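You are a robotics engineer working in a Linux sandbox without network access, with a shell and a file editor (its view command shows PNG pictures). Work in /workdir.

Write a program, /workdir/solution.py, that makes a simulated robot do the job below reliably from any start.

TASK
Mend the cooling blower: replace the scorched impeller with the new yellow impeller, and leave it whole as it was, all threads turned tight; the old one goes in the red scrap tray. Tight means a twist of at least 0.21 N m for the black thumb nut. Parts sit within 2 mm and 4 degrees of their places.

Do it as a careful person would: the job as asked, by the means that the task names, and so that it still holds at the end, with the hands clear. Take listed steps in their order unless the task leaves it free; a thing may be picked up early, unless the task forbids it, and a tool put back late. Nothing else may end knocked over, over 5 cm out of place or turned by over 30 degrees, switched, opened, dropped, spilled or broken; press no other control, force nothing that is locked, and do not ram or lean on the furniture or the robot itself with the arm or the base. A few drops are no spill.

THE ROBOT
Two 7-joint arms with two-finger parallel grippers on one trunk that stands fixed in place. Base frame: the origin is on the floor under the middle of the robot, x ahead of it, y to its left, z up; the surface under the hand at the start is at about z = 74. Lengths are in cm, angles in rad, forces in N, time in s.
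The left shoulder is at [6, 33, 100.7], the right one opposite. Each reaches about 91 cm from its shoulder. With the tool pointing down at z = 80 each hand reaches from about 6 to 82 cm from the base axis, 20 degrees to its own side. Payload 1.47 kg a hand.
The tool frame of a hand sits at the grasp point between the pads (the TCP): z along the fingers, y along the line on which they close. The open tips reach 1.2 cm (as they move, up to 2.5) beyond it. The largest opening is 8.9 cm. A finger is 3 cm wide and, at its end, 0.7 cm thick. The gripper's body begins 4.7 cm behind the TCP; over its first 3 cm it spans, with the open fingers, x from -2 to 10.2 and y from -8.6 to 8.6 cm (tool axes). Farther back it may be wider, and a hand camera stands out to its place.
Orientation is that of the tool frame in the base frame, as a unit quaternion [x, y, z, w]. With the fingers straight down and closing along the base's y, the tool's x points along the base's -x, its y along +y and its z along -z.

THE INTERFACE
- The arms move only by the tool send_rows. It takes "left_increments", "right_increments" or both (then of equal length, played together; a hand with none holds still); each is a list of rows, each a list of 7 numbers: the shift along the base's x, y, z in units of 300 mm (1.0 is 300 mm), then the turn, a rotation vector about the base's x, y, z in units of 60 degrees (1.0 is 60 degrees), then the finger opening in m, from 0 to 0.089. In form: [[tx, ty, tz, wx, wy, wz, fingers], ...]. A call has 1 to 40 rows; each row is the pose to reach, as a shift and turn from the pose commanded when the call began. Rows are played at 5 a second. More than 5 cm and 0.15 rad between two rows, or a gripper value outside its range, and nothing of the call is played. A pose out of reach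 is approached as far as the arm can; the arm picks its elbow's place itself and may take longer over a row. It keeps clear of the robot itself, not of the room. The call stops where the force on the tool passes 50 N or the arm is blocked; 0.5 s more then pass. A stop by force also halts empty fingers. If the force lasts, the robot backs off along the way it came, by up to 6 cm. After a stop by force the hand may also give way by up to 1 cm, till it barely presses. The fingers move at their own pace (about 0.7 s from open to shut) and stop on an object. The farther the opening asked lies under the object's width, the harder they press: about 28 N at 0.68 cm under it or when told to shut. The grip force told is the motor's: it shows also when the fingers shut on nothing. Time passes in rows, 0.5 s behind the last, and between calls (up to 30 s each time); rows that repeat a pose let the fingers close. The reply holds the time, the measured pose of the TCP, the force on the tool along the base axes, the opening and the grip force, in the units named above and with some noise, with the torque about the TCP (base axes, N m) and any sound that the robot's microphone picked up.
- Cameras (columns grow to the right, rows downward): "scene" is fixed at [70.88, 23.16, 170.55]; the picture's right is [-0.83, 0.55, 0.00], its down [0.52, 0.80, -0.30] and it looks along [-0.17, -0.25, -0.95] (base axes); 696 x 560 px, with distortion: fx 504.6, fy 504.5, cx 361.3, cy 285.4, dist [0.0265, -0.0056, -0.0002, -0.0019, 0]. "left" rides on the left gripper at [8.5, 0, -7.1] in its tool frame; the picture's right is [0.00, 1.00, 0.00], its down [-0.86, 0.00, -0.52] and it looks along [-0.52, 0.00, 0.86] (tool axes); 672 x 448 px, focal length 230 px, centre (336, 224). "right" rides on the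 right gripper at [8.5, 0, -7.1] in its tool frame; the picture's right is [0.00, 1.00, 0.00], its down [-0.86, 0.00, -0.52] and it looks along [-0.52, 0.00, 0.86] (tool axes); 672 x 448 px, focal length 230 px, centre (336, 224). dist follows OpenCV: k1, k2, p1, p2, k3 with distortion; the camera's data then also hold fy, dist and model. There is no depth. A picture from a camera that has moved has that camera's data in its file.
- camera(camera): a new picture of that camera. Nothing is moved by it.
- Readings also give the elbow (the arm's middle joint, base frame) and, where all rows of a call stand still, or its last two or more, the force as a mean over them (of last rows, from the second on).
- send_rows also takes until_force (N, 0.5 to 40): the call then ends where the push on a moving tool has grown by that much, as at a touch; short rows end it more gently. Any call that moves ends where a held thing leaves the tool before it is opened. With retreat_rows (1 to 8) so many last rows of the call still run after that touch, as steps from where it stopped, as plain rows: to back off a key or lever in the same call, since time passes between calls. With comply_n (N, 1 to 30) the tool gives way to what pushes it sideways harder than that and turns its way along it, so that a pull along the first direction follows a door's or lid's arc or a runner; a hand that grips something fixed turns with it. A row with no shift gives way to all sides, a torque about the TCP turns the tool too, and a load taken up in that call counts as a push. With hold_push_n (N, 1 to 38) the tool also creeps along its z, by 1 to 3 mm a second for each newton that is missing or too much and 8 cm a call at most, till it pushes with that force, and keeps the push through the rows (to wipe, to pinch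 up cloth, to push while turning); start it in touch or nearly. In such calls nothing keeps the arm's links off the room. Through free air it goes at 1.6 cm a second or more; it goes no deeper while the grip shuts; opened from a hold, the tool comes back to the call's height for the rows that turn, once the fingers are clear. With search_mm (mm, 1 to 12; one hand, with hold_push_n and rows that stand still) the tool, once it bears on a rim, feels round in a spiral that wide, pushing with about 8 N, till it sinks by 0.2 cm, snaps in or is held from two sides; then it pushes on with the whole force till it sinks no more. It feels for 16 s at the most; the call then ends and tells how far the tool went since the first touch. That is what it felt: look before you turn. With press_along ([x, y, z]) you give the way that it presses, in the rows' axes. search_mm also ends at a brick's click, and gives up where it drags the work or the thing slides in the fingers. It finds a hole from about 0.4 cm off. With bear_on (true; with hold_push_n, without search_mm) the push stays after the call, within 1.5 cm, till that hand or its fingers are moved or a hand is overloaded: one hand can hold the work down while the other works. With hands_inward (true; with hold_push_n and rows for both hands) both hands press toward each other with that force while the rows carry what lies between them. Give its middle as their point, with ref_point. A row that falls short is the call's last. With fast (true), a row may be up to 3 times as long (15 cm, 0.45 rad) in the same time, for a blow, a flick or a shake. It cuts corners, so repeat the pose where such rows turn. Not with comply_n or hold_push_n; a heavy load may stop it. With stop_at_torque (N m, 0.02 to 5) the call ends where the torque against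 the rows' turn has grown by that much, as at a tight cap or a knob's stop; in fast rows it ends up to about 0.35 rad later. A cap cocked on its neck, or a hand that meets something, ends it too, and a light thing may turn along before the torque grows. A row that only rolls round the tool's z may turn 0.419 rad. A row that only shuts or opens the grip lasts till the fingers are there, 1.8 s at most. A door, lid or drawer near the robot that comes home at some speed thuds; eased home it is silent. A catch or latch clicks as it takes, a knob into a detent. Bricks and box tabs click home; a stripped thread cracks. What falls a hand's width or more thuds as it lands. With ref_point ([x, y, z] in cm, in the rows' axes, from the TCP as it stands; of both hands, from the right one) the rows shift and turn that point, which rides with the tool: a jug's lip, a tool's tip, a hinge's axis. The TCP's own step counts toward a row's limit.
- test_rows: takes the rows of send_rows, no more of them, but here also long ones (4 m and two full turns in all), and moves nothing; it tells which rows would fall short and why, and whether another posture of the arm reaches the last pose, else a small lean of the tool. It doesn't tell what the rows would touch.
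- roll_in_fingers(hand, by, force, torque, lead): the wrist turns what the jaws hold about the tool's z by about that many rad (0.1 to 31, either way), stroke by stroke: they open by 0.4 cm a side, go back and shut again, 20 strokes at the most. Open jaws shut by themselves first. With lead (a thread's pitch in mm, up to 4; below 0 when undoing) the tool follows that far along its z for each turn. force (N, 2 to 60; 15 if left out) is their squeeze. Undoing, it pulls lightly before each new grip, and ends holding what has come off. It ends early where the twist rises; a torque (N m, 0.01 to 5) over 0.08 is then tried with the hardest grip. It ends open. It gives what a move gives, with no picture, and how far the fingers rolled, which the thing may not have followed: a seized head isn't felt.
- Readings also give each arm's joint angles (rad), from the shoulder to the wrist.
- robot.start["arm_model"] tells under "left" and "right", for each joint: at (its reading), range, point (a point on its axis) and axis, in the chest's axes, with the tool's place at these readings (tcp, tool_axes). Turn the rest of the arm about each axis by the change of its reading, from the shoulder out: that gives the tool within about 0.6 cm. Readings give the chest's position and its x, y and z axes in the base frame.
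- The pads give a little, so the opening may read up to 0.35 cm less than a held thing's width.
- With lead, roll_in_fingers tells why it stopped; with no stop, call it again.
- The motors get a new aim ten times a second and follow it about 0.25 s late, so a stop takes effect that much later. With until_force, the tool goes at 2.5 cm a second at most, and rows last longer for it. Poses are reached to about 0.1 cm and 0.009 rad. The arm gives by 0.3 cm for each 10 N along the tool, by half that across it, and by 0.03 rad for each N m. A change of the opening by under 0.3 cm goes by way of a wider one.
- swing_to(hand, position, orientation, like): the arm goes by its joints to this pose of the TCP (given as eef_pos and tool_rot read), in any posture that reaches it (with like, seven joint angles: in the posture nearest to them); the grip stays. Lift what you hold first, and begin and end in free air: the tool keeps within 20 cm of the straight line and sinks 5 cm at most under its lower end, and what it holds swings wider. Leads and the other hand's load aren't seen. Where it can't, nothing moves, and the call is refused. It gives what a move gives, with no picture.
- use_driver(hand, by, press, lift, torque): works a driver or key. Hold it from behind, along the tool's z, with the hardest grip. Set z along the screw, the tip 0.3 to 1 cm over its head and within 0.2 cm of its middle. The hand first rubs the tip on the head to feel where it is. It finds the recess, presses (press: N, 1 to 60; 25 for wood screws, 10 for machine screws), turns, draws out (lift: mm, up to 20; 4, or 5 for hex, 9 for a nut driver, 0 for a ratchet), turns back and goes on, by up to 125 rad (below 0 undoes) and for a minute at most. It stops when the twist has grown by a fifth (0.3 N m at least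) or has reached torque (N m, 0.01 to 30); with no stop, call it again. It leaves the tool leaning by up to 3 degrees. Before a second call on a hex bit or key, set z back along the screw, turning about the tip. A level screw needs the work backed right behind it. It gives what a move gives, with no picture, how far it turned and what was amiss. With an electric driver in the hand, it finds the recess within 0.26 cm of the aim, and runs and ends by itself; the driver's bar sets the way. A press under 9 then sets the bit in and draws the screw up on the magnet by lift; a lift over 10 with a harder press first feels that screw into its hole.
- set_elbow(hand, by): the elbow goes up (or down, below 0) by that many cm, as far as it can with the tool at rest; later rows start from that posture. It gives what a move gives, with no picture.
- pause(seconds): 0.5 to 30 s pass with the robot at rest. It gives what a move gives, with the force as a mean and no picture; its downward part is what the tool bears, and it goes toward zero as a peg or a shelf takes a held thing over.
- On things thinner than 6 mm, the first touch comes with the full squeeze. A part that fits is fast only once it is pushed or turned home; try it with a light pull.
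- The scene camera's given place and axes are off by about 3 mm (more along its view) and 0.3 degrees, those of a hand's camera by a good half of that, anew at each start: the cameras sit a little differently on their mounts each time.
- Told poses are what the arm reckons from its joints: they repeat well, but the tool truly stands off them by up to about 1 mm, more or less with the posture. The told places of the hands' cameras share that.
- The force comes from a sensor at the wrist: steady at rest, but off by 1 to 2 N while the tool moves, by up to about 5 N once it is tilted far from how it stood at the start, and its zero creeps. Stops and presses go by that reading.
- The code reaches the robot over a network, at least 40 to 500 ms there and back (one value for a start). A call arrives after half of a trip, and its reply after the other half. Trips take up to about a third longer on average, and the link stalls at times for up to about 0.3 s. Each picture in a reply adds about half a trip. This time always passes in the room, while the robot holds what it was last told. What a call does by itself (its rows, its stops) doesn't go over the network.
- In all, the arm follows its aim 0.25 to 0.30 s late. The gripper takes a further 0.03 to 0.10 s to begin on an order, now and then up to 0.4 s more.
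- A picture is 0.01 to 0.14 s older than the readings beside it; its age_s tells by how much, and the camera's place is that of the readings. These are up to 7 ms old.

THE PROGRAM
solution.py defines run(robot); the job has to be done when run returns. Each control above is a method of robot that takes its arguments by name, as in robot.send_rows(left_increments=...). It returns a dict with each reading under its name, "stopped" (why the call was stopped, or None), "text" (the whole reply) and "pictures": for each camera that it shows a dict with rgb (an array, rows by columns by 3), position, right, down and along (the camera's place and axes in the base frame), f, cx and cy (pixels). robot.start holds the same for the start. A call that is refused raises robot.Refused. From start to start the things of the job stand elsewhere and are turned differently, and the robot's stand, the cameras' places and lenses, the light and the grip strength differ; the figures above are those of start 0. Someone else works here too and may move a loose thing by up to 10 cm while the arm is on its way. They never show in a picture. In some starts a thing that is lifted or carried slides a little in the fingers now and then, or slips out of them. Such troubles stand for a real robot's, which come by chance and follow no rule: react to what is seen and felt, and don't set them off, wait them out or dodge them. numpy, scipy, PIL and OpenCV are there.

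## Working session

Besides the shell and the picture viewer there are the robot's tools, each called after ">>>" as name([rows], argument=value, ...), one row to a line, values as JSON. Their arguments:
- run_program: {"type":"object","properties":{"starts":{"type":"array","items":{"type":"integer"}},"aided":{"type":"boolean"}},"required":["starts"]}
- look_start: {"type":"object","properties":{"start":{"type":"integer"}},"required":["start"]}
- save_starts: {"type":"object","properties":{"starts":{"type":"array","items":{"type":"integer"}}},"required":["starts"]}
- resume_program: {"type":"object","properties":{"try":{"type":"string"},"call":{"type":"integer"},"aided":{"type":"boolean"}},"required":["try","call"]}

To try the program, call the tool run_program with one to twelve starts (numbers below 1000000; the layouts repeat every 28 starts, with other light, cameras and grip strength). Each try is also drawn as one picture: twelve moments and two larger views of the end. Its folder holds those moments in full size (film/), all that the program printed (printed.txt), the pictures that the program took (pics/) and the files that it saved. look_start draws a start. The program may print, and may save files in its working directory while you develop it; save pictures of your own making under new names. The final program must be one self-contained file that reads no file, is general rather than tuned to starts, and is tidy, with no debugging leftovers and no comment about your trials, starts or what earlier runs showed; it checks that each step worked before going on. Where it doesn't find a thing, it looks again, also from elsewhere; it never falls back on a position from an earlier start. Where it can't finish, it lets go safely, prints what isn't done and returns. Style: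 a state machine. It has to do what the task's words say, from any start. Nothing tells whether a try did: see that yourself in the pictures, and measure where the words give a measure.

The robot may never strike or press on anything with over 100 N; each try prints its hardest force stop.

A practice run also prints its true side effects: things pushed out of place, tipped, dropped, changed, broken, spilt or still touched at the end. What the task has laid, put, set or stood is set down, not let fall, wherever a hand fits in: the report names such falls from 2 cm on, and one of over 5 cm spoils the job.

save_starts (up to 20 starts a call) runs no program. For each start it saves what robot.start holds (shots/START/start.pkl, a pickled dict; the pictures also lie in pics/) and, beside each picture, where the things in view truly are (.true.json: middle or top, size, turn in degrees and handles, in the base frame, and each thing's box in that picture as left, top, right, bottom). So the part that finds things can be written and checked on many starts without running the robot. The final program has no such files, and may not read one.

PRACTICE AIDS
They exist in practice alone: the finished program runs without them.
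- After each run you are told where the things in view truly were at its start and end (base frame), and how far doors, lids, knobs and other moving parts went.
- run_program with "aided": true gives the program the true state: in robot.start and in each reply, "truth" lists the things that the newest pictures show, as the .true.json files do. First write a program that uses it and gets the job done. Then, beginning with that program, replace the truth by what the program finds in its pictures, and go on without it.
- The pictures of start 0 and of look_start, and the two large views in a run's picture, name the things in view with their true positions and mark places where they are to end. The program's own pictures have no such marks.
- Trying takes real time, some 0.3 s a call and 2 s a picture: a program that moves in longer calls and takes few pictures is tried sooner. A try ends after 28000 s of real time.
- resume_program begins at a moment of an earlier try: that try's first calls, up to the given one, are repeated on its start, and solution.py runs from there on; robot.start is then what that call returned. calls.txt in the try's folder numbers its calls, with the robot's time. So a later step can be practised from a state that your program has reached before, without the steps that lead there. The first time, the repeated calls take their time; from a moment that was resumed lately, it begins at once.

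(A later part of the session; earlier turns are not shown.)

>>> run_program(starts=[235,236,237,238,239,240,241,242,243,244,245,246])

```text
start 235: the program ran to its end; ended at 1274 s after 618 calls; force stops 0; side effects: none; picture: runs/031_start235/film.png
truly, at the start (base frame, cm): yellow impeller middle [51.8, -0.6, 75.6], turned 107.0 degrees; blower cover middle [56.5, -13.1, 82.9], turned 180.0 degrees; black thumb nut middle [56.5, -13.0, 82.9], turned 180.0 degrees; black thumb nut middle [63.3, -13.0, 82.5], turned 180.0 degrees; black thumb nut middle [49.7, -13.0, 82.5], turned 180.0 degrees; scorched impeller middle [56.5, -13.0, 80.6], turned 180.0 degrees; scrap tray top [38.8, -11.5, 74.4], turned 180.0 degrees; red scrap tray middle [38.8, -11.5, 75.8], turned 180.0 degrees; leaflet middle [58.4, -46.5, 87.3], turned 180.0 degrees
truly, at the end (base frame, cm): yellow impeller middle [56.5, -13.0, 80.6], turned 93.0 degrees; blower cover middle [56.5, -13.1, 82.9], turned -180.0 degrees; black thumb nut middle [56.5, -13.0, 82.9], turned 40.0 degrees; black thumb nut middle [63.3, -13.0, 82.5], turned 39.0 degrees; black thumb nut middle [49.7, -13.0, 82.5], turned 77.0 degrees; scorched impeller middle [39.0, -11.3, 76.0], turned -168.0 degrees; scrap tray top [38.8, -11.5, 74.4], turned 180.0 degrees; red scrap tray middle [38.8, -11.5, 75.8], turned 180.0 degrees; leaflet middle [58.4, -46.5, 87.3], turned 180.0 degrees
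remove the near cover nut
remove the far cover nut
remove the cover
remove the shaft nut
remove the scorched impeller
fit the yellow impeller
fit the shaft nut
  tight at 0.35 N m
fit the cover
fit the far cover nut
  tight at 0.35 N m
fit the near cover nut
  tight at 0.35 N m
The blower is mended.

start 236: the program ran to its end; ended at 1076 s after 604 calls; force stops 0; side effects: none; picture: runs/031_start236/film.png
truly, at the start (base frame, cm): yellow impeller middle [77.3, -4.7, 75.6], turned -100.0 degrees; blower cover middle [61.5, -3.1, 82.9], turned 180.0 degrees; black thumb nut middle [61.5, -3.0, 82.9], turned 180.0 degrees; black thumb nut middle [68.3, -3.0, 82.5], turned 180.0 degrees; black thumb nut middle [54.7, -3.0, 82.5], turned 180.0 degrees; scorched impeller middle [61.5, -3.0, 80.6], turned 180.0 degrees; scrap tray top [46.5, 2.7, 74.4], turned 4.0 degrees; red scrap tray middle [46.5, 2.7, 75.8], turned 4.0 degrees; leaflet middle [63.6, -35.4, 87.3], turned -176.0 degrees
truly, at the end (base frame, cm): yellow impeller middle [61.5, -3.0, 80.6], turned -94.0 degrees; blower cover middle [61.5, -3.1, 82.9], turned 180.0 degrees; black thumb nut middle [61.5, -3.0, 82.9], turned 71.0 degrees; black thumb nut middle [68.3, -3.0, 82.5], turned 47.0 degrees; black thumb nut middle [54.7, -3.0, 82.5], turned 29.0 degrees; scorched impeller middle [46.4, 2.9, 76.0], turned -166.0 degrees; scrap tray top [46.5, 2.7, 74.4], turned 4.0 degrees; leaflet middle [63.6, -35.4, 87.3], turned -176.0 degrees; red scrap tray middle [46.5, 2.7, 75.8], turned 4.0 degrees
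remove the near cover nut
remove the far cover nut
remove the cover
remove the shaft nut
remove the scorched impeller
fit the yellow impeller
fit the shaft nut
  tight at 0.35 N m
fit the cover
fit the far cover nut
  tight at 0.35 N m
fit the near cover nut
  tight at 0.35 N m
The blower is mended.

start 237: the program ran to its end; ended at 1382 s after 713 calls; force stops 0; side effects: none; picture: runs/031_start237/film.png
truly, at the start (base frame, cm): yellow impeller middle [62.2, 4.0, 75.6], turned 57.0 degrees; blower cover middle [66.5, -8.1, 82.9], turned 180.0 degrees; black thumb nut middle [66.5, -8.0, 82.9], turned 180.0 degrees; black thumb nut middle [73.3, -8.0, 82.5], turned 180.0 degrees; black thumb nut middle [59.7, -8.0, 82.5], turned 180.0 degrees; scorched impeller middle [66.5, -8.0, 80.6], turned 180.0 degrees; scrap tray top [50.1, -7.1, 74.4], turned -180.0 degrees; leaflet middle [63.3, -25.7, 87.3], turned 180.0 degrees; red scrap tray middle [50.1, -7.1, 75.8], turned -180.0 degrees
truly, at the end (base frame, cm): yellow impeller middle [66.5, -8.0, 80.6], turned 46.0 degrees; blower cover middle [66.5, -8.1, 82.9], turned 180.0 degrees; black thumb nut middle [66.5, -8.0, 82.9], turned 26.0 degrees; black thumb nut middle [73.3, -8.0, 82.5], turned -165.0 degrees; black thumb nut middle [59.7, -8.0, 82.5], turned 46.0 degrees; scorched impeller middle [50.1, -7.0, 76.0], turned -172.0 degrees; scrap tray top [50.1, -7.1, 74.4], turned -180.0 degrees; leaflet middle [63.3, -25.7, 87.3], turned 180.0 degrees; red scrap tray middle [50.1, -7.1, 75.8], turned -180.0 degrees
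remove the near cover nut
remove the far cover nut
remove the cover
remove the shaft nut
remove the scorched impeller
fit the yellow impeller
fit the shaft nut
  tight at 0.35 N m
fit the cover
fit the far cover nut
  tight at 0.35 N m
fit the near cover nut
  tight at 0.35 N m
The blower is mended.

start 238: the program ran to its end; ended at 1198 s after 654 calls; force stops 0; side effects: none; picture: runs/031_start238/film.png
truly, at the start (base frame, cm): yellow impeller middle [79.8, -2.4, 75.6], turned -168.0 degrees; blower cover middle [56.5, -8.0, 82.9], turned 180.0 degrees; black thumb nut middle [56.5, -8.0, 82.9], turned -180.0 degrees; black thumb nut middle [63.3, -8.0, 82.5], turned -180.0 degrees; black thumb nut middle [49.7, -8.0, 82.5], turned -180.0 degrees; scorched impeller middle [56.5, -8.0, 80.6], turned -180.0 degrees; scrap tray top [38.8, -6.5, 74.4], turned 180.0 degrees; red scrap tray middle [38.8, -6.5, 75.8], turned 180.0 degrees; leaflet middle [54.6, -39.5, 87.3], turned -180.0 degrees
truly, at the end (base frame, cm): yellow impeller middle [56.5, -8.0, 80.6], turned -163.0 degrees; blower cover middle [56.5, -8.1, 82.9], turned 180.0 degrees; black thumb nut middle [56.5, -8.0, 82.9], turned 47.0 degrees; black thumb nut middle [63.3, -8.0, 82.5], turned 43.0 degrees; black thumb nut middle [49.7, -8.0, 82.5], turned 90.0 degrees; scorched impeller middle [39.0, -6.4, 76.0], turned -168.0 degrees; scrap tray top [38.8, -6.5, 74.4], turned 180.0 degrees; leaflet middle [54.6, -39.5, 87.3], turned -180.0 degrees; red scrap tray middle [38.8, -6.5, 75.8], turned 180.0 degrees
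remove the near cover nut
remove the far cover nut
remove the cover
remove the shaft nut
remove the scorched impeller
fit the yellow impeller
  SET_ASIDE: the yellow impeller does not go on
fit the shaft nut
  tight at 0.35 N m
fit the cover
  SET_ASIDE: the cover has slid in the fingers
fit the far cover nut
  tight at 0.35 N m
fit the near cover nut
  tight at 0.35 N m
The blower is mended.

start 239: the program ran to its end; ended at 1129 s after 618 calls; force stops 0; side effects: none; picture: runs/031_start239/film.png
truly, at the start (base frame, cm): yellow impeller middle [73.2, 3.9, 75.6], turned 32.0 degrees; blower cover middle [61.5, -8.1, 82.9], turned 180.0 degrees; black thumb nut middle [61.5, -8.0, 82.9], turned 180.0 degrees; black thumb nut middle [68.3, -8.0, 82.5], turned 180.0 degrees; black thumb nut middle [54.7, -8.0, 82.5], turned 180.0 degrees; scorched impeller middle [61.5, -8.0, 80.6], turned 180.0 degrees; scrap tray top [46.9, -12.1, 74.4], turned -174.0 degrees; red scrap tray middle [46.9, -12.1, 75.8], turned -174.0 degrees; leaflet middle [55.2, -35.5, 87.3], turned 180.0 degrees
truly, at the end (base frame, cm): yellow impeller middle [61.5, -8.0, 80.6], turned 33.0 degrees; blower cover middle [61.4, -8.1, 82.9], turned 180.0 degrees; black thumb nut middle [61.5, -8.0, 82.9], turned 1.0 degrees; black thumb nut middle [68.3, -8.0, 82.5], turned 30.0 degrees; black thumb nut middle [54.7, -8.0, 82.5], turned 45.0 degrees; scorched impeller middle [46.9, -11.8, 76.0], turned -177.0 degrees; scrap tray top [46.9, -12.1, 74.4], turned -174.0 degrees; leaflet middle [55.2, -35.5, 87.3], turned 180.0 degrees; red scrap tray middle [46.9, -12.1, 75.8], turned -174.0 degrees
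remove the near cover nut
remove the far cover nut
remove the cover
remove the shaft nut
remove the scorched impeller
fit the yellow impeller
  LOCATE: the yellow impeller is no longer where it was seen
fit the shaft nut
  tight at 0.35 N m
fit the cover
fit the far cover nut
  tight at 0.35 N m
fit the near cover nut
  tight at 0.35 N m
The blower is mended.

start 240: the program ran to its end; ended at 1178 s after 636 calls; force stops 0; side effects: none; picture: runs/031_start240/film.png
truly, at the start (base frame, cm): yellow impeller middle [76.6, -7.6, 75.6], turned 138.0 degrees; blower cover middle [61.5, -8.0, 82.9], turned 180.0 degrees; black thumb nut middle [61.5, -8.0, 82.9], turned -180.0 degrees; black thumb nut middle [68.3, -8.0, 82.5], turned -180.0 degrees; black thumb nut middle [54.7, -8.0, 82.5], turned -180.0 degrees; scorched impeller middle [61.5, -8.0, 80.6], turned -180.0 degrees; scrap tray top [43.8, -6.5, 74.4], turned 180.0 degrees; red scrap tray middle [43.8, -6.5, 75.8], turned 180.0 degrees; leaflet middle [60.4, -33.7, 87.3], turned 170.0 degrees
truly, at the end (base frame, cm): yellow impeller middle [61.5, -8.0, 80.6], turned 143.0 degrees; blower cover middle [61.6, -8.0, 82.9], turned -180.0 degrees; black thumb nut middle [61.5, -8.0, 82.9], turned 171.0 degrees; black thumb nut middle [68.3, -8.0, 82.5], turned 25.0 degrees; black thumb nut middle [54.7, -8.0, 82.5], turned 26.0 degrees; scorched impeller middle [43.9, -6.3, 76.0], turned -169.0 degrees; scrap tray top [43.8, -6.5, 74.4], turned 180.0 degrees; leaflet middle [60.4, -33.7, 87.3], turned 170.0 degrees; red scrap tray middle [43.8, -6.5, 75.8], turned 180.0 degrees
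remove the near cover nut
remove the far cover nut
remove the cover
remove the shaft nut
remove the scorched impeller
fit the yellow impeller
fit the shaft nut
  LOCATE: the shaft nut is no longer where it was seen
  tight at 0.35 N m
fit the cover
fit the far cover nut
  tight at 0.35 N m
fit the near cover nut
  tight at 0.35 N m
The blower is mended.

start 241: the program ran to its end; ended at 1280 s after 610 calls; force stops 0; side effects: none; picture: runs/031_start241/film.png
truly, at the start (base frame, cm): yellow impeller middle [70.1, 3.4, 75.6], turned 19.0 degrees; blower cover middle [56.5, -3.0, 82.9], turned 180.0 degrees; black thumb nut middle [56.5, -3.0, 82.9], turned -180.0 degrees; black thumb nut middle [63.3, -3.0, 82.5], turned -180.0 degrees; black thumb nut middle [49.7, -3.0, 82.5], turned -180.0 degrees; scorched impeller middle [56.5, -3.0, 80.6], turned -180.0 degrees; scrap tray top [38.8, -1.5, 74.4], turned 180.0 degrees; leaflet middle [55.6, -31.1, 87.3], turned 177.0 degrees; red scrap tray middle [38.8, -1.5, 75.8], turned 180.0 degrees
truly, at the end (base frame, cm): yellow impeller middle [56.5, -3.0, 80.6], turned 20.0 degrees; blower cover middle [56.6, -3.0, 82.9], turned 180.0 degrees; black thumb nut middle [56.5, -3.0, 82.9], turned 49.0 degrees; black thumb nut middle [63.3, -3.0, 82.5], turned 49.0 degrees; black thumb nut middle [49.7, -3.0, 82.5], turned 41.0 degrees; scorched impeller middle [38.9, -1.3, 76.0], turned -167.0 degrees; scrap tray top [38.8, -1.5, 74.4], turned 180.0 degrees; leaflet middle [55.6, -31.1, 87.3], turned 177.0 degrees; red scrap tray middle [38.8, -1.5, 75.8], turned 180.0 degrees
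remove the near cover nut
remove the far cover nut
remove the cover
remove the shaft nut
remove the scorched impeller
fit the yellow impeller
  FIT: it slipped out of the fingers
fit the shaft nut
  tight at 0.35 N m
fit the cover
fit the far cover nut
  tight at 0.35 N m
fit the near cover nut
  tight at 0.35 N m
The blower is mended.

start 242: the program ran to its end; ended at 1022 s after 617 calls; force stops 0; side effects: none; picture: runs/031_start242/film.png
truly, at the start (base frame, cm): yellow impeller middle [77.0, -0.7, 75.6], turned -5.0 degrees; blower cover middle [61.5, -8.0, 82.9], turned 180.0 degrees; black thumb nut middle [61.5, -8.0, 82.9], turned -180.0 degrees; black thumb nut middle [68.3, -8.0, 82.5], turned -180.0 degrees; black thumb nut middle [54.7, -8.0, 82.5], turned -180.0 degrees; scorched impeller middle [61.5, -8.0, 80.6], turned -180.0 degrees; scrap tray top [43.8, -6.5, 74.4], turned 180.0 degrees; red scrap tray middle [43.8, -6.5, 75.8], turned 180.0 degrees; leaflet middle [63.6, -35.0, 87.3], turned -167.0 degrees
truly, at the end (base frame, cm): yellow impeller middle [61.5, -8.0, 80.6], turned -5.0 degrees; blower cover middle [61.5, -8.1, 82.9], turned 180.0 degrees; black thumb nut middle [61.5, -8.0, 82.9], turned -46.0 degrees; black thumb nut middle [68.3, -8.0, 82.5], turned 14.0 degrees; black thumb nut middle [54.7, -8.0, 82.5], turned 80.0 degrees; scorched impeller middle [43.9, -6.4, 76.0], turned -169.0 degrees; scrap tray top [43.8, -6.5, 74.4], turned -180.0 degrees; leaflet middle [63.6, -35.0, 87.3], turned -167.0 degrees; red scrap tray middle [43.8, -6.5, 75.8], turned -180.0 degrees
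remove the near cover nut
remove the far cover nut
remove the cover
remove the shaft nut
remove the scorched impeller
fit the yellow impeller
fit the shaft nut
  tight at 0.35 N m
fit the cover
fit the far cover nut
  tight at 0.35 N m
fit the near cover nut
  tight at 0.35 N m
The blower is mended.

start 243: the program ran to its end; ended at 1117 s after 613 calls; force stops 0; side effects: none; picture: runs/031_start243/film.png
truly, at the start (base frame, cm): yellow impeller middle [74.2, 2.9, 75.6], turned 18.0 degrees; blower cover middle [61.5, -3.1, 82.9], turned 180.0 degrees; black thumb nut middle [61.5, -3.0, 82.9], turned 180.0 degrees; black thumb nut middle [68.3, -3.0, 82.5], turned 180.0 degrees; black thumb nut middle [54.7, -3.0, 82.5], turned 180.0 degrees; scorched impeller middle [61.5, -3.0, 80.6], turned 180.0 degrees; scrap tray top [43.8, -1.5, 74.4], turned 180.0 degrees; leaflet middle [56.1, -28.7, 87.3], turned 177.0 degrees; red scrap tray middle [43.8, -1.5, 75.8], turned 180.0 degrees
truly, at the end (base frame, cm): yellow impeller middle [61.5, -3.0, 80.6], turned 18.0 degrees; blower cover middle [61.5, -3.0, 82.9], turned 180.0 degrees; black thumb nut middle [61.5, -3.0, 82.9], turned -45.0 degrees; black thumb nut middle [68.3, -3.0, 82.5], turned -3.0 degrees; black thumb nut middle [54.7, -3.0, 82.5], turned 113.0 degrees; scorched impeller middle [43.8, -1.2, 76.0], turned -169.0 degrees; scrap tray top [43.8, -1.5, 74.4], turned 180.0 degrees; leaflet middle [56.1, -28.7, 87.3], turned 177.0 degrees; red scrap tray middle [43.8, -1.5, 75.8], turned 180.0 degrees
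remove the near cover nut
remove the far cover nut
remove the cover
remove the shaft nut
remove the scorched impeller
fit the yellow impeller
fit the shaft nut
  tight at 0.35 N m
fit the cover
fit the far cover nut
  tight at 0.35 N m
fit the near cover nut
  tight at 0.35 N m
The blower is mended.

start 244: the program ran to its end; ended at 1067 s after 627 calls; force stops 0; side effects: none; picture: runs/031_start244/film.png
truly, at the start (base frame, cm): yellow impeller middle [70.2, 1.9, 75.6], turned 60.0 degrees; blower cover middle [61.5, -8.0, 82.9], turned 180.0 degrees; black thumb nut middle [61.5, -8.0, 82.9], turned -180.0 degrees; black thumb nut middle [68.3, -8.0, 82.5], turned -180.0 degrees; black thumb nut middle [54.7, -8.0, 82.5], turned -180.0 degrees; scorched impeller middle [61.5, -8.0, 80.6], turned -180.0 degrees; scrap tray top [43.8, -6.5, 74.4], turned 180.0 degrees; leaflet middle [55.1, -36.3, 87.3], turned 176.0 degrees; red scrap tray middle [43.8, -6.5, 75.8], turned 180.0 degrees
truly, at the end (base frame, cm): yellow impeller middle [61.5, -8.0, 80.6], turned 56.0 degrees; blower cover middle [61.4, -8.1, 82.9], turned 180.0 degrees; black thumb nut middle [61.5, -8.0, 82.9], turned 50.0 degrees; black thumb nut middle [68.3, -8.0, 82.5], turned 47.0 degrees; black thumb nut middle [54.7, -8.0, 82.5], turned 87.0 degrees; scorched impeller middle [43.6, -6.2, 76.0], turned -167.0 degrees; scrap tray top [43.8, -6.5, 74.4], turned 180.0 degrees; leaflet middle [55.1, -36.3, 87.3], turned 176.0 degrees; red scrap tray middle [43.8, -6.5, 75.8], turned 180.0 degrees
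remove the near cover nut
remove the far cover nut
remove the cover
remove the shaft nut
remove the scorched impeller
fit the yellow impeller
fit the shaft nut
  tight at 0.35 N m
fit the cover
fit the far cover nut
  tight at 0.35 N m
fit the near cover nut
  tight at 0.28 N m
The blower is mended.

start 245: the program ran to its end; ended at 1221 s after 686 calls; force stops 0; side effects: none; picture: runs/031_start245/film.png
truly, at the start (base frame, cm): yellow impeller middle [73.9, -0.6, 75.6], turned -145.0 degrees; blower cover middle [66.5, -13.1, 82.9], turned 180.0 degrees; black thumb nut middle [66.5, -13.0, 82.9], turned 180.0 degrees; black thumb nut middle [73.3, -13.0, 82.5], turned 180.0 degrees; black thumb nut middle [59.7, -13.0, 82.5], turned 180.0 degrees; scorched impeller middle [66.5, -13.0, 80.6], turned 180.0 degrees; scrap tray top [48.8, -11.5, 74.4], turned 180.0 degrees; red scrap tray middle [48.8, -11.5, 75.8], turned 180.0 degrees
truly, at the end (base frame, cm): yellow impeller middle [66.5, -13.0, 80.6], turned -152.0 degrees; blower cover middle [66.6, -13.0, 82.9], turned 180.0 degrees; black thumb nut middle [66.5, -13.0, 82.9], turned 42.0 degrees; black thumb nut middle [73.3, -13.0, 82.5], turned -17.0 degrees; black thumb nut middle [59.7, -13.0, 82.5], turned 40.0 degrees; scorched impeller middle [48.9, -11.4, 76.0], turned -172.0 degrees; scrap tray top [48.8, -11.5, 74.4], turned 180.0 degrees; red scrap tray middle [48.8, -11.5, 75.8], turned 180.0 degrees; leaflet middle [71.6, -41.4, 87.3], turned -162.0 degrees
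remove the near cover nut
  SET_ASIDE: it slipped out of the fingers
remove the far cover nut
remove the cover
remove the shaft nut
remove the scorched impeller
fit the yellow impeller
fit the shaft nut
  tight at 0.35 N m
fit the cover
fit the far cover nut
  tight at 0.35 N m
fit the near cover nut
  tight at 0.35 N m
The blower is mended.

start 246: the program ran to its end; ended at 1021 s after 593 calls; force stops 0; side effects: none; picture: runs/031_start246/film.png
truly, at the start (base frame, cm): yellow impeller middle [83.4, -8.1, 75.6], turned 20.0 degrees; blower cover middle [61.5, -3.0, 82.9], turned 180.0 degrees; black thumb nut middle [61.5, -3.0, 82.9], turned -180.0 degrees; black thumb nut middle [68.3, -3.0, 82.5], turned -180.0 degrees; black thumb nut middle [54.7, -3.0, 82.5], turned -180.0 degrees; scorched impeller middle [61.5, -3.0, 80.6], turned -180.0 degrees; scrap tray top [43.8, -1.5, 74.4], turned 180.0 degrees; leaflet middle [56.4, -34.7, 87.3], turned -179.0 degrees; red scrap tray middle [43.8, -1.5, 75.8], turned 180.0 degrees
truly, at the end (base frame, cm): yellow impeller middle [61.5, -3.0, 80.6], turned 31.0 degrees; blower cover middle [61.5, -3.0, 82.9], turned 180.0 degrees; black thumb nut middle [61.5, -3.0, 82.9], turned 48.0 degrees; black thumb nut middle [68.3, -3.0, 82.5], turned 48.0 degrees; black thumb nut middle [54.7, -3.0, 82.5], turned 30.0 degrees; scorched impeller middle [43.7, -1.4, 76.0], turned -169.0 degrees; scrap tray top [43.8, -1.5, 74.4], turned 180.0 degrees; leaflet middle [56.4, -34.7, 87.3], turned -179.0 degrees; red scrap tray middle [43.8, -1.5, 75.8], turned 180.0 degrees
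remove the near cover nut
remove the far cover nut
remove the cover
remove the shaft nut
remove the scorched impeller
fit the yellow impeller
fit the shaft nut
  tight at 0.35 N m
fit the cover
fit the far cover nut
  tight at 0.35 N m
fit the near cover nut
  tight at 0.35 N m
The blower is mended.
```

View /workdir/runs/031_start245/film.png

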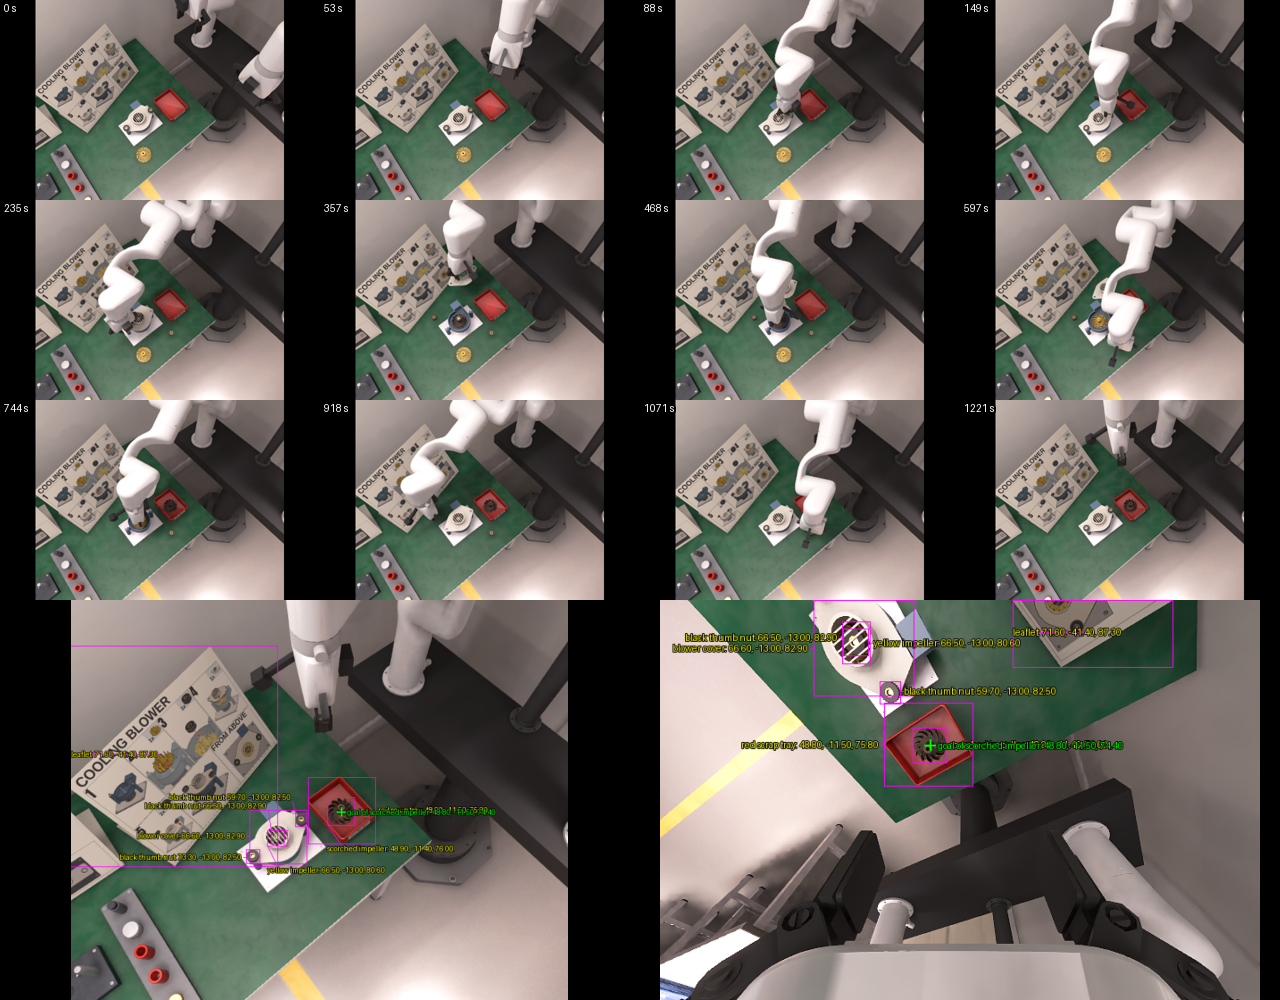

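View /workdir/runs/031_start241/film.png

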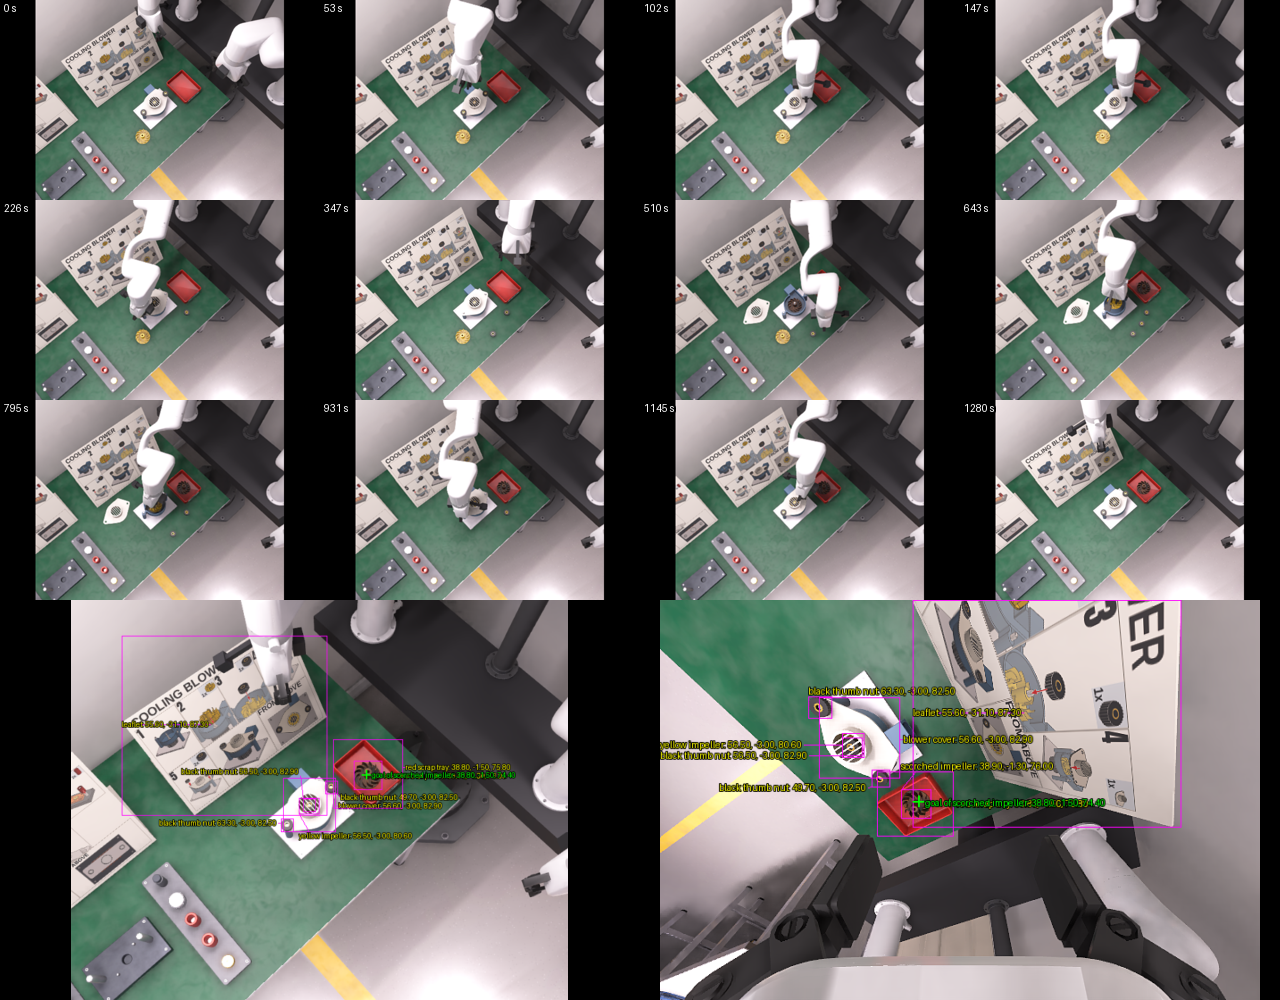

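```bash
cd /workdir; ls runs/031_start238; cat dev/show.sh; grep -n "left the tool" runs/031_start24[15]/calls.txt | cut -c1-400
```

```text
calls.txt
film
film.png
pics
printed.txt
solution.py
#!/bin/bash
# show.sh RUN FROM TO : compact log between two calls
awk -v a=$2 -v b=$3 '/^   [0-9]+ /{n=$1} n>=a&&n<=b&&NF' /workdir/runs/$1/printed.txt | sed -E 's/ T=\[[^]]*\]//; s/ j3=[-0-9.]+//; s/stopped in row [0-9]+ \((right|left) hand\): //; s/ t=[0-9]+//; s/array//g' | cut -c1-${4:-150}
```

>>> run_program(starts=[247,248,249,250,251,252,253,254,255,256,257,258])

```text
start 247: the program ran to its end; ended at 1141 s after 644 calls; force stops 0; side effects: none; picture: runs/032_start247/film.png
truly, at the start (base frame, cm): yellow impeller middle [68.8, -9.9, 75.6], turned -3.0 degrees; blower cover middle [56.5, -8.1, 82.9], turned 180.0 degrees; black thumb nut middle [56.5, -8.0, 82.9], turned 180.0 degrees; black thumb nut middle [63.3, -8.0, 82.5], turned 180.0 degrees; black thumb nut middle [49.7, -8.0, 82.5], turned 180.0 degrees; scorched impeller middle [56.5, -8.0, 80.6], turned 180.0 degrees; scrap tray top [38.8, -6.5, 74.4], turned 180.0 degrees; leaflet middle [54.5, -30.8, 87.3], turned 177.0 degrees; red scrap tray middle [38.8, -6.5, 75.8], turned 180.0 degrees
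truly, at the end (base frame, cm): yellow impeller middle [56.5, -8.0, 80.6], turned 3.0 degrees; blower cover middle [56.6, -8.1, 82.9], turned 180.0 degrees; black thumb nut middle [56.5, -8.0, 82.9], turned 31.0 degrees; black thumb nut middle [63.3, -8.0, 82.5], turned 62.0 degrees; black thumb nut middle [49.7, -8.0, 82.5], turned 44.0 degrees; scorched impeller middle [39.0, -6.3, 76.0], turned -168.0 degrees; scrap tray top [38.8, -6.5, 74.4], turned 180.0 degrees; leaflet middle [54.5, -30.8, 87.3], turned 177.0 degrees; red scrap tray middle [38.8, -6.5, 75.8], turned 180.0 degrees
remove the near cover nut
remove the far cover nut
remove the cover
  SET_ASIDE: it slipped out of the fingers
  SET_ASIDE: it slipped out of the fingers
remove the shaft nut
remove the scorched impeller
fit the yellow impeller
fit the shaft nut
  tight at 0.35 N m
fit the cover
fit the far cover nut
  tight at 0.35 N m
fit the near cover nut
  tight at 0.35 N m
The blower is mended.

start 248: the program ran to its end; ended at 1127 s after 652 calls; force stops 0; side effects: none; picture: runs/032_start248/film.png
truly, at the start (base frame, cm): yellow impeller middle [78.1, -2.5, 75.6], turned 77.0 degrees; blower cover middle [56.5, -13.1, 82.9], turned 180.0 degrees; black thumb nut middle [56.5, -13.0, 82.9], turned 180.0 degrees; black thumb nut middle [63.3, -13.0, 82.5], turned 180.0 degrees; black thumb nut middle [49.7, -13.0, 82.5], turned 180.0 degrees; scorched impeller middle [56.5, -13.0, 80.6], turned 180.0 degrees; scrap tray top [38.8, -11.5, 74.4], turned 180.0 degrees; leaflet middle [60.1, -33.6, 87.3], turned -171.0 degrees; red scrap tray middle [38.8, -11.5, 75.8], turned 180.0 degrees
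truly, at the end (base frame, cm): yellow impeller middle [56.5, -13.1, 80.6], turned 75.0 degrees; blower cover middle [56.6, -13.1, 82.9], turned 180.0 degrees; black thumb nut middle [56.5, -13.0, 82.9], turned 64.0 degrees; black thumb nut middle [63.3, -13.0, 82.5], turned 44.0 degrees; black thumb nut middle [49.7, -13.0, 82.5], turned 47.0 degrees; scorched impeller middle [38.9, -11.1, 76.0], turned -166.0 degrees; scrap tray top [38.8, -11.5, 74.4], turned 180.0 degrees; leaflet middle [60.1, -33.6, 87.3], turned -171.0 degrees; red scrap tray middle [38.8, -11.5, 75.8], turned 180.0 degrees
remove the near cover nut
remove the far cover nut
remove the cover
remove the shaft nut
remove the scorched impeller
fit the yellow impeller
fit the shaft nut
  tight at 0.35 N m
fit the cover
  SET_ASIDE: the cover does not go on
fit the far cover nut
  tight at 0.35 N m
fit the near cover nut
  tight at 0.35 N m
The blower is mended.

start 249: the program ran to its end; ended at 1539 s after 761 calls; force stops 0; side effects: none; picture: runs/032_start249/film.png
truly, at the start (base frame, cm): yellow impeller middle [83.9, -0.3, 75.6], turned -1.0 degrees; blower cover middle [61.5, -8.0, 82.9], turned 180.0 degrees; black thumb nut middle [61.5, -8.0, 82.9], turned -180.0 degrees; black thumb nut middle [68.3, -8.0, 82.5], turned -180.0 degrees; black thumb nut middle [54.7, -8.0, 82.5], turned -180.0 degrees; scorched impeller middle [61.5, -8.0, 80.6], turned -180.0 degrees; scrap tray top [43.8, -6.5, 74.4], turned 180.0 degrees; leaflet middle [63.5, -33.1, 87.3], turned -175.0 degrees; red scrap tray middle [43.8, -6.5, 75.8], turned 180.0 degrees
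truly, at the end (base frame, cm): yellow impeller middle [61.5, -8.0, 80.6], turned -12.0 degrees; blower cover middle [61.5, -8.1, 82.9], turned 180.0 degrees; black thumb nut middle [61.5, -8.0, 82.9], turned 21.0 degrees; black thumb nut middle [68.3, -8.0, 82.5], turned -125.0 degrees; black thumb nut middle [54.7, -8.0, 82.5], turned 95.0 degrees; scorched impeller middle [43.8, -6.3, 76.0], turned -169.0 degrees; scrap tray top [43.8, -6.5, 74.4], turned -180.0 degrees; leaflet middle [63.5, -33.1, 87.3], turned -175.0 degrees; red scrap tray middle [43.8, -6.5, 75.8], turned -180.0 degrees
remove the near cover nut
remove the far cover nut
remove the cover
remove the shaft nut
remove the scorched impeller
fit the yellow impeller
  FIT: it slipped out of the fingers
  SET_ASIDE: the yellow impeller does not go on
fit the shaft nut
  tight at 0.35 N m
fit the cover
fit the far cover nut
  FIT: it slipped out of the fingers
  LOCATE: the far cover nut had fallen over
  LOCATE: the far cover nut had fallen over
  LOCATE: the far cover nut had fallen over
  tight at 0.35 N m
fit the near cover nut
  tight at 0.35 N m
The blower is mended.

start 250: the program ran to its end; ended at 1072 s after 613 calls; force stops 0; side effects: none; picture: runs/032_start250/film.png
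truly, at the start (base frame, cm): yellow impeller middle [80.2, -16.9, 75.6], turned -32.0 degrees; blower cover middle [61.5, -13.1, 82.9], turned 180.0 degrees; black thumb nut middle [61.5, -13.0, 82.9], turned 180.0 degrees; black thumb nut middle [68.3, -13.0, 82.5], turned 180.0 degrees; black thumb nut middle [54.7, -13.0, 82.5], turned 180.0 degrees; scrap tray top [43.8, -11.5, 74.4], turned 180.0 degrees; leaflet middle [58.5, -38.4, 87.3], turned -169.0 degrees; red scrap tray middle [43.8, -11.5, 75.8], turned 180.0 degrees
truly, at the end (base frame, cm): yellow impeller middle [61.5, -13.0, 80.6], turned -24.0 degrees; blower cover middle [61.5, -13.0, 82.9], turned 180.0 degrees; black thumb nut middle [61.5, -13.0, 82.9], turned 24.0 degrees; black thumb nut middle [68.3, -13.0, 82.5], turned 48.0 degrees; black thumb nut middle [54.7, -13.0, 82.5], turned 90.0 degrees; scorched impeller middle [43.9, -11.2, 76.0], turned -168.0 degrees; scrap tray top [43.8, -11.5, 74.4], turned 180.0 degrees; leaflet middle [58.5, -38.4, 87.3], turned -169.0 degrees; red scrap tray middle [43.8, -11.5, 75.8], turned 180.0 degrees
remove the near cover nut
remove the far cover nut
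remove the cover
remove the shaft nut
remove the scorched impeller
fit the yellow impeller
fit the shaft nut
  tight at 0.35 N m
fit the cover
fit the far cover nut
  tight at 0.35 N m
fit the near cover nut
  tight at 0.35 N m
The blower is mended.

start 251: the program ran to its end; ended at 1370 s after 708 calls; force stops 0; side effects: none; picture: runs/032_start251/film.png
truly, at the start (base frame, cm): yellow impeller middle [63.1, 9.1, 75.6], turned -124.0 degrees; blower cover middle [66.5, -3.1, 82.9], turned 180.0 degrees; black thumb nut middle [66.5, -3.0, 82.9], turned 180.0 degrees; black thumb nut middle [73.3, -3.0, 82.5], turned 180.0 degrees; black thumb nut middle [59.7, -3.0, 82.5], turned 180.0 degrees; scorched impeller middle [66.5, -3.0, 80.6], turned 180.0 degrees; scrap tray top [48.8, -1.5, 74.4], turned 180.0 degrees; leaflet middle [65.5, -30.0, 87.3], turned 174.0 degrees; red scrap tray middle [48.8, -1.5, 75.8], turned 180.0 degrees
truly, at the end (base frame, cm): yellow impeller middle [66.5, -3.0, 80.6], turned -134.0 degrees; blower cover middle [66.5, -3.1, 82.9], turned 180.0 degrees; black thumb nut middle [66.5, -3.0, 82.9], turned -32.0 degrees; black thumb nut middle [73.3, -3.0, 82.5], turned -99.0 degrees; black thumb nut middle [59.7, -3.0, 82.5], turned 110.0 degrees; scorched impeller middle [48.6, -1.3, 76.0], turned -170.0 degrees; scrap tray top [48.8, -1.5, 74.4], turned 180.0 degrees; leaflet middle [65.5, -30.0, 87.3], turned 174.0 degrees; red scrap tray middle [48.8, -1.5, 75.8], turned 180.0 degrees
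remove the near cover nut
remove the far cover nut
remove the cover
remove the shaft nut
remove the scorched impeller
fit the yellow impeller
fit the shaft nut
  tight at 0.35 N m
fit the cover
fit the far cover nut
  tight at 0.35 N m
fit the near cover nut
  tight at 0.35 N m
The blower is mended.

start 252: the program ran to its end; ended at 1364 s after 648 calls; force stops 0; side effects: none; picture: runs/032_start252/film.png
truly, at the start (base frame, cm): yellow impeller middle [76.4, 5.2, 75.6], turned 87.0 degrees; blower cover middle [61.5, -3.0, 82.9], turned 180.0 degrees; black thumb nut middle [61.5, -3.0, 82.9], turned -180.0 degrees; black thumb nut middle [68.3, -3.0, 82.5], turned -180.0 degrees; black thumb nut middle [54.7, -3.0, 82.5], turned -180.0 degrees; scorched impeller middle [61.5, -3.0, 80.6], turned -180.0 degrees; scrap tray top [43.8, -1.5, 74.4], turned 180.0 degrees; leaflet middle [64.5, -29.5, 87.3], turned -173.0 degrees; red scrap tray middle [43.8, -1.5, 75.8], turned 180.0 degrees
truly, at the end (base frame, cm): yellow impeller middle [61.5, -3.0, 80.6], turned 86.0 degrees; blower cover middle [61.6, -3.0, 82.9], turned 180.0 degrees; black thumb nut middle [61.5, -3.0, 82.9], turned -87.0 degrees; black thumb nut middle [68.3, -3.0, 82.5], turned 9.0 degrees; black thumb nut middle [54.7, -3.0, 82.5], turned 65.0 degrees; scorched impeller middle [43.9, -1.4, 76.0], turned -168.0 degrees; scrap tray top [43.8, -1.5, 74.4], turned -180.0 degrees; leaflet middle [64.5, -29.5, 87.3], turned -173.0 degrees; red scrap tray middle [43.8, -1.5, 75.8], turned -180.0 degrees
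remove the near cover nut
remove the far cover nut
remove the cover
remove the shaft nut
remove the scorched impeller
fit the yellow impeller
fit the shaft nut
  tight at 0.28 N m
fit the cover
fit the far cover nut
  tight at 0.28 N m
fit the near cover nut
  tight at 0.28 N m
The blower is mended.

start 253: the program ran to its end; ended at 1168 s after 657 calls; force stops 0; side effects: none; picture: runs/032_start253/film.png
truly, at the start (base frame, cm): yellow impeller middle [75.1, 5.2, 75.6], turned -158.0 degrees; blower cover middle [61.5, -3.0, 82.9], turned 180.0 degrees; black thumb nut middle [61.5, -3.0, 82.9], turned -180.0 degrees; black thumb nut middle [68.3, -3.0, 82.5], turned -180.0 degrees; black thumb nut middle [54.7, -3.0, 82.5], turned -180.0 degrees; scorched impeller middle [61.5, -3.0, 80.6], turned -180.0 degrees; scrap tray top [43.8, -1.5, 74.4], turned 180.0 degrees; leaflet middle [65.6, -24.9, 87.3], turned 179.0 degrees; red scrap tray middle [43.8, -1.5, 75.8], turned 180.0 degrees
truly, at the end (base frame, cm): yellow impeller middle [61.5, -3.0, 80.6], turned -160.0 degrees; blower cover middle [61.4, -3.0, 82.9], turned 180.0 degrees; black thumb nut middle [61.5, -3.0, 82.9], turned -17.0 degrees; black thumb nut middle [68.3, -3.0, 82.5], turned 13.0 degrees; black thumb nut middle [54.7, -3.0, 82.5], turned 30.0 degrees; scorched impeller middle [43.9, -1.1, 76.0], turned -169.0 degrees; scrap tray top [43.8, -1.5, 74.4], turned -180.0 degrees; leaflet middle [65.6, -24.9, 87.3], turned 179.0 degrees; red scrap tray middle [43.8, -1.5, 75.8], turned -180.0 degrees
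remove the near cover nut
remove the far cover nut
remove the cover
remove the shaft nut
remove the scorched impeller
fit the yellow impeller
  SET_ASIDE: the yellow impeller does not go on
fit the shaft nut
  tight at 0.35 N m
fit the cover
fit the far cover nut
  tight at 0.35 N m
fit the near cover nut
  tight at 0.35 N m
The blower is mended.

start 254: the program ran to its end; ended at 1183 s after 598 calls; force stops 0; side effects: none; picture: runs/032_start254/film.png
truly, at the start (base frame, cm): yellow impeller middle [79.1, -10.9, 75.6], turned -137.0 degrees; blower cover middle [66.5, -13.1, 82.9], turned 180.0 degrees; black thumb nut middle [66.5, -13.0, 82.9], turned 180.0 degrees; black thumb nut middle [73.3, -13.0, 82.5], turned 180.0 degrees; black thumb nut middle [59.7, -13.0, 82.5], turned 180.0 degrees; scorched impeller middle [66.5, -13.0, 80.6], turned 180.0 degrees; scrap tray top [48.8, -11.5, 74.4], turned 180.0 degrees; red scrap tray middle [48.8, -11.5, 75.8], turned 180.0 degrees
truly, at the end (base frame, cm): yellow impeller middle [66.5, -13.0, 80.6], turned -136.0 degrees; blower cover middle [66.5, -13.1, 82.9], turned 180.0 degrees; black thumb nut middle [66.5, -13.0, 82.9], turned 62.0 degrees; black thumb nut middle [73.3, -13.0, 82.5], turned 30.0 degrees; black thumb nut middle [59.7, -13.0, 82.5], turned 88.0 degrees; scorched impeller middle [48.8, -11.3, 76.0], turned -170.0 degrees; scrap tray top [48.8, -11.5, 74.4], turned 180.0 degrees; red scrap tray middle [48.8, -11.5, 75.8], turned 180.0 degrees; leaflet middle [63.2, -39.6, 87.3], turned -168.0 degrees
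remove the near cover nut
remove the far cover nut
remove the cover
remove the shaft nut
remove the scorched impeller
fit the yellow impeller
fit the shaft nut
  tight at 0.35 N m
fit the cover
fit the far cover nut
  tight at 0.35 N m
fit the near cover nut
  tight at 0.35 N m
The blower is mended.

start 255: the program ran to its end; ended at 1021 s after 611 calls; force stops 0; side effects: none; picture: runs/032_start255/film.png
truly, at the start (base frame, cm): yellow impeller middle [74.0, -6.3, 75.6], turned 34.0 degrees; blower cover middle [61.5, -3.1, 82.9], turned 180.0 degrees; black thumb nut middle [61.5, -3.0, 82.9], turned 180.0 degrees; black thumb nut middle [68.3, -3.0, 82.5], turned 180.0 degrees; black thumb nut middle [54.7, -3.0, 82.5], turned 180.0 degrees; scorched impeller middle [61.5, -3.0, 80.6], turned 180.0 degrees; scrap tray top [43.8, -1.5, 74.4], turned 180.0 degrees; leaflet middle [63.2, -33.8, 87.3], turned -170.0 degrees; red scrap tray middle [43.8, -1.5, 75.8], turned 180.0 degrees
truly, at the end (base frame, cm): yellow impeller middle [61.5, -3.0, 80.6], turned 41.0 degrees; blower cover middle [61.6, -3.1, 82.9], turned 179.0 degrees; black thumb nut middle [61.5, -3.0, 82.9], turned 47.0 degrees; black thumb nut middle [68.3, -3.0, 82.5], turned 13.0 degrees; black thumb nut middle [54.7, -3.0, 82.5], turned 34.0 degrees; scorched impeller middle [43.9, -1.4, 76.0], turned -169.0 degrees; scrap tray top [43.8, -1.5, 74.4], turned 180.0 degrees; leaflet middle [63.2, -33.8, 87.3], turned -170.0 degrees; red scrap tray middle [43.8, -1.5, 75.8], turned 180.0 degrees
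remove the near cover nut
remove the far cover nut
remove the cover
remove the shaft nut
remove the scorched impeller
fit the yellow impeller
fit the shaft nut
  tight at 0.35 N m
fit the cover
fit the far cover nut
  tight at 0.35 N m
fit the near cover nut
  tight at 0.35 N m
The blower is mended.

start 256: the program ran to its end; ended at 1122 s after 629 calls; force stops 0; side effects: none; picture: runs/032_start256/film.png
truly, at the start (base frame, cm): yellow impeller middle [74.8, -1.9, 75.6], turned 171.0 degrees; blower cover middle [56.5, -3.1, 82.9], turned 180.0 degrees; black thumb nut middle [56.5, -3.0, 82.9], turned 180.0 degrees; black thumb nut middle [63.3, -3.0, 82.5], turned 180.0 degrees; black thumb nut middle [49.7, -3.0, 82.5], turned 180.0 degrees; scorched impeller middle [56.5, -3.0, 80.6], turned 180.0 degrees; scrap tray top [38.8, -1.5, 74.4], turned 180.0 degrees; leaflet middle [63.7, -30.5, 87.3], turned 178.0 degrees; red scrap tray middle [38.8, -1.5, 75.8], turned 180.0 degrees
truly, at the end (base frame, cm): yellow impeller middle [56.5, -3.0, 80.6], turned 177.0 degrees; blower cover middle [56.4, -3.1, 82.9], turned 180.0 degrees; black thumb nut middle [56.5, -3.0, 82.9], turned 29.0 degrees; black thumb nut middle [63.3, -3.0, 82.5], turned 45.0 degrees; black thumb nut middle [49.7, -3.0, 82.5], turned 43.0 degrees; scorched impeller middle [38.7, -1.4, 76.0], turned -167.0 degrees; scrap tray top [38.8, -1.5, 74.4], turned 180.0 degrees; leaflet middle [63.7, -30.5, 87.3], turned 178.0 degrees; red scrap tray middle [38.8, -1.5, 75.8], turned 180.0 degrees
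remove the near cover nut
remove the far cover nut
  SET_ASIDE: it slipped out of the fingers
remove the cover
remove the shaft nut
remove the scorched impeller
fit the yellow impeller
fit the shaft nut
  tight at 0.35 N m
fit the cover
fit the far cover nut
  tight at 0.35 N m
fit the near cover nut
  tight at 0.35 N m
The blower is mended.

start 257: the program ran to its end; ended at 1090 s after 598 calls; force stops 0; side effects: none; picture: runs/032_start257/film.png
truly, at the start (base frame, cm): yellow impeller middle [58.4, -1.0, 75.6], turned -9.0 degrees; blower cover middle [61.5, -13.1, 82.9], turned 180.0 degrees; black thumb nut middle [61.5, -13.0, 82.9], turned 180.0 degrees; black thumb nut middle [68.3, -13.0, 82.5], turned 180.0 degrees; black thumb nut middle [54.7, -13.0, 82.5], turned 180.0 degrees; scorched impeller middle [61.5, -13.0, 80.6], turned 180.0 degrees; scrap tray top [43.8, -11.5, 74.4], turned 180.0 degrees; red scrap tray middle [43.8, -11.5, 75.8], turned 180.0 degrees; leaflet middle [60.1, -41.7, 87.3], turned -176.0 degrees
truly, at the end (base frame, cm): yellow impeller middle [61.5, -13.0, 80.6], turned -20.0 degrees; blower cover middle [61.6, -13.0, 82.9], turned 180.0 degrees; black thumb nut middle [61.5, -13.0, 82.9], turned 4.0 degrees; black thumb nut middle [68.3, -13.0, 82.5], turned 24.0 degrees; black thumb nut middle [54.7, -13.0, 82.5], turned 45.0 degrees; scorched impeller middle [44.0, -11.1, 76.0], turned -169.0 degrees; scrap tray top [43.8, -11.5, 74.4], turned 180.0 degrees; red scrap tray middle [43.8, -11.5, 75.8], turned 180.0 degrees; leaflet middle [60.1, -41.7, 87.3], turned -176.0 degrees
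remove the near cover nut
remove the far cover nut
remove the cover
remove the shaft nut
remove the scorched impeller
fit the yellow impeller
fit the shaft nut
  tight at 0.35 N m
fit the cover
fit the far cover nut
  tight at 0.35 N m
fit the near cover nut
  tight at 0.35 N m
The blower is mended.

start 258: the program ran to its end; ended at 1016 s after 594 calls; force stops 0; side effects: none; picture: runs/032_start258/film.png
truly, at the start (base frame, cm): yellow impeller middle [77.6, -2.5, 75.6], turned -164.0 degrees; blower cover middle [61.5, -3.1, 82.9], turned 180.0 degrees; black thumb nut middle [61.5, -3.0, 82.9], turned 180.0 degrees; black thumb nut middle [68.3, -3.0, 82.5], turned 180.0 degrees; black thumb nut middle [54.7, -3.0, 82.5], turned 180.0 degrees; scorched impeller middle [61.5, -3.0, 80.6], turned 180.0 degrees; scrap tray top [43.8, -1.5, 74.4], turned 180.0 degrees; leaflet middle [65.0, -27.8, 87.3], turned 177.0 degrees; red scrap tray middle [43.8, -1.5, 75.8], turned 180.0 degrees
truly, at the end (base frame, cm): yellow impeller middle [61.5, -3.0, 80.6], turned -159.0 degrees; blower cover middle [61.5, -3.1, 82.9], turned -180.0 degrees; black thumb nut middle [61.5, -3.0, 82.9], turned 33.0 degrees; black thumb nut middle [68.3, -3.0, 82.5], turned 14.0 degrees; black thumb nut middle [54.7, -3.0, 82.5], turned 29.0 degrees; scorched impeller middle [43.8, -1.5, 76.0], turned -169.0 degrees; scrap tray top [43.8, -1.5, 74.4], turned 180.0 degrees; leaflet middle [65.0, -27.8, 87.3], turned 177.0 degrees; red scrap tray middle [43.8, -1.5, 75.8], turned 180.0 degrees
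remove the near cover nut
remove the far cover nut
remove the cover
remove the shaft nut
remove the scorched impeller
fit the yellow impeller
fit the shaft nut
  tight at 0.35 N m
fit the cover
fit the far cover nut
  tight at 0.35 N m
fit the near cover nut
  tight at 0.35 N m
The blower is mended.
```

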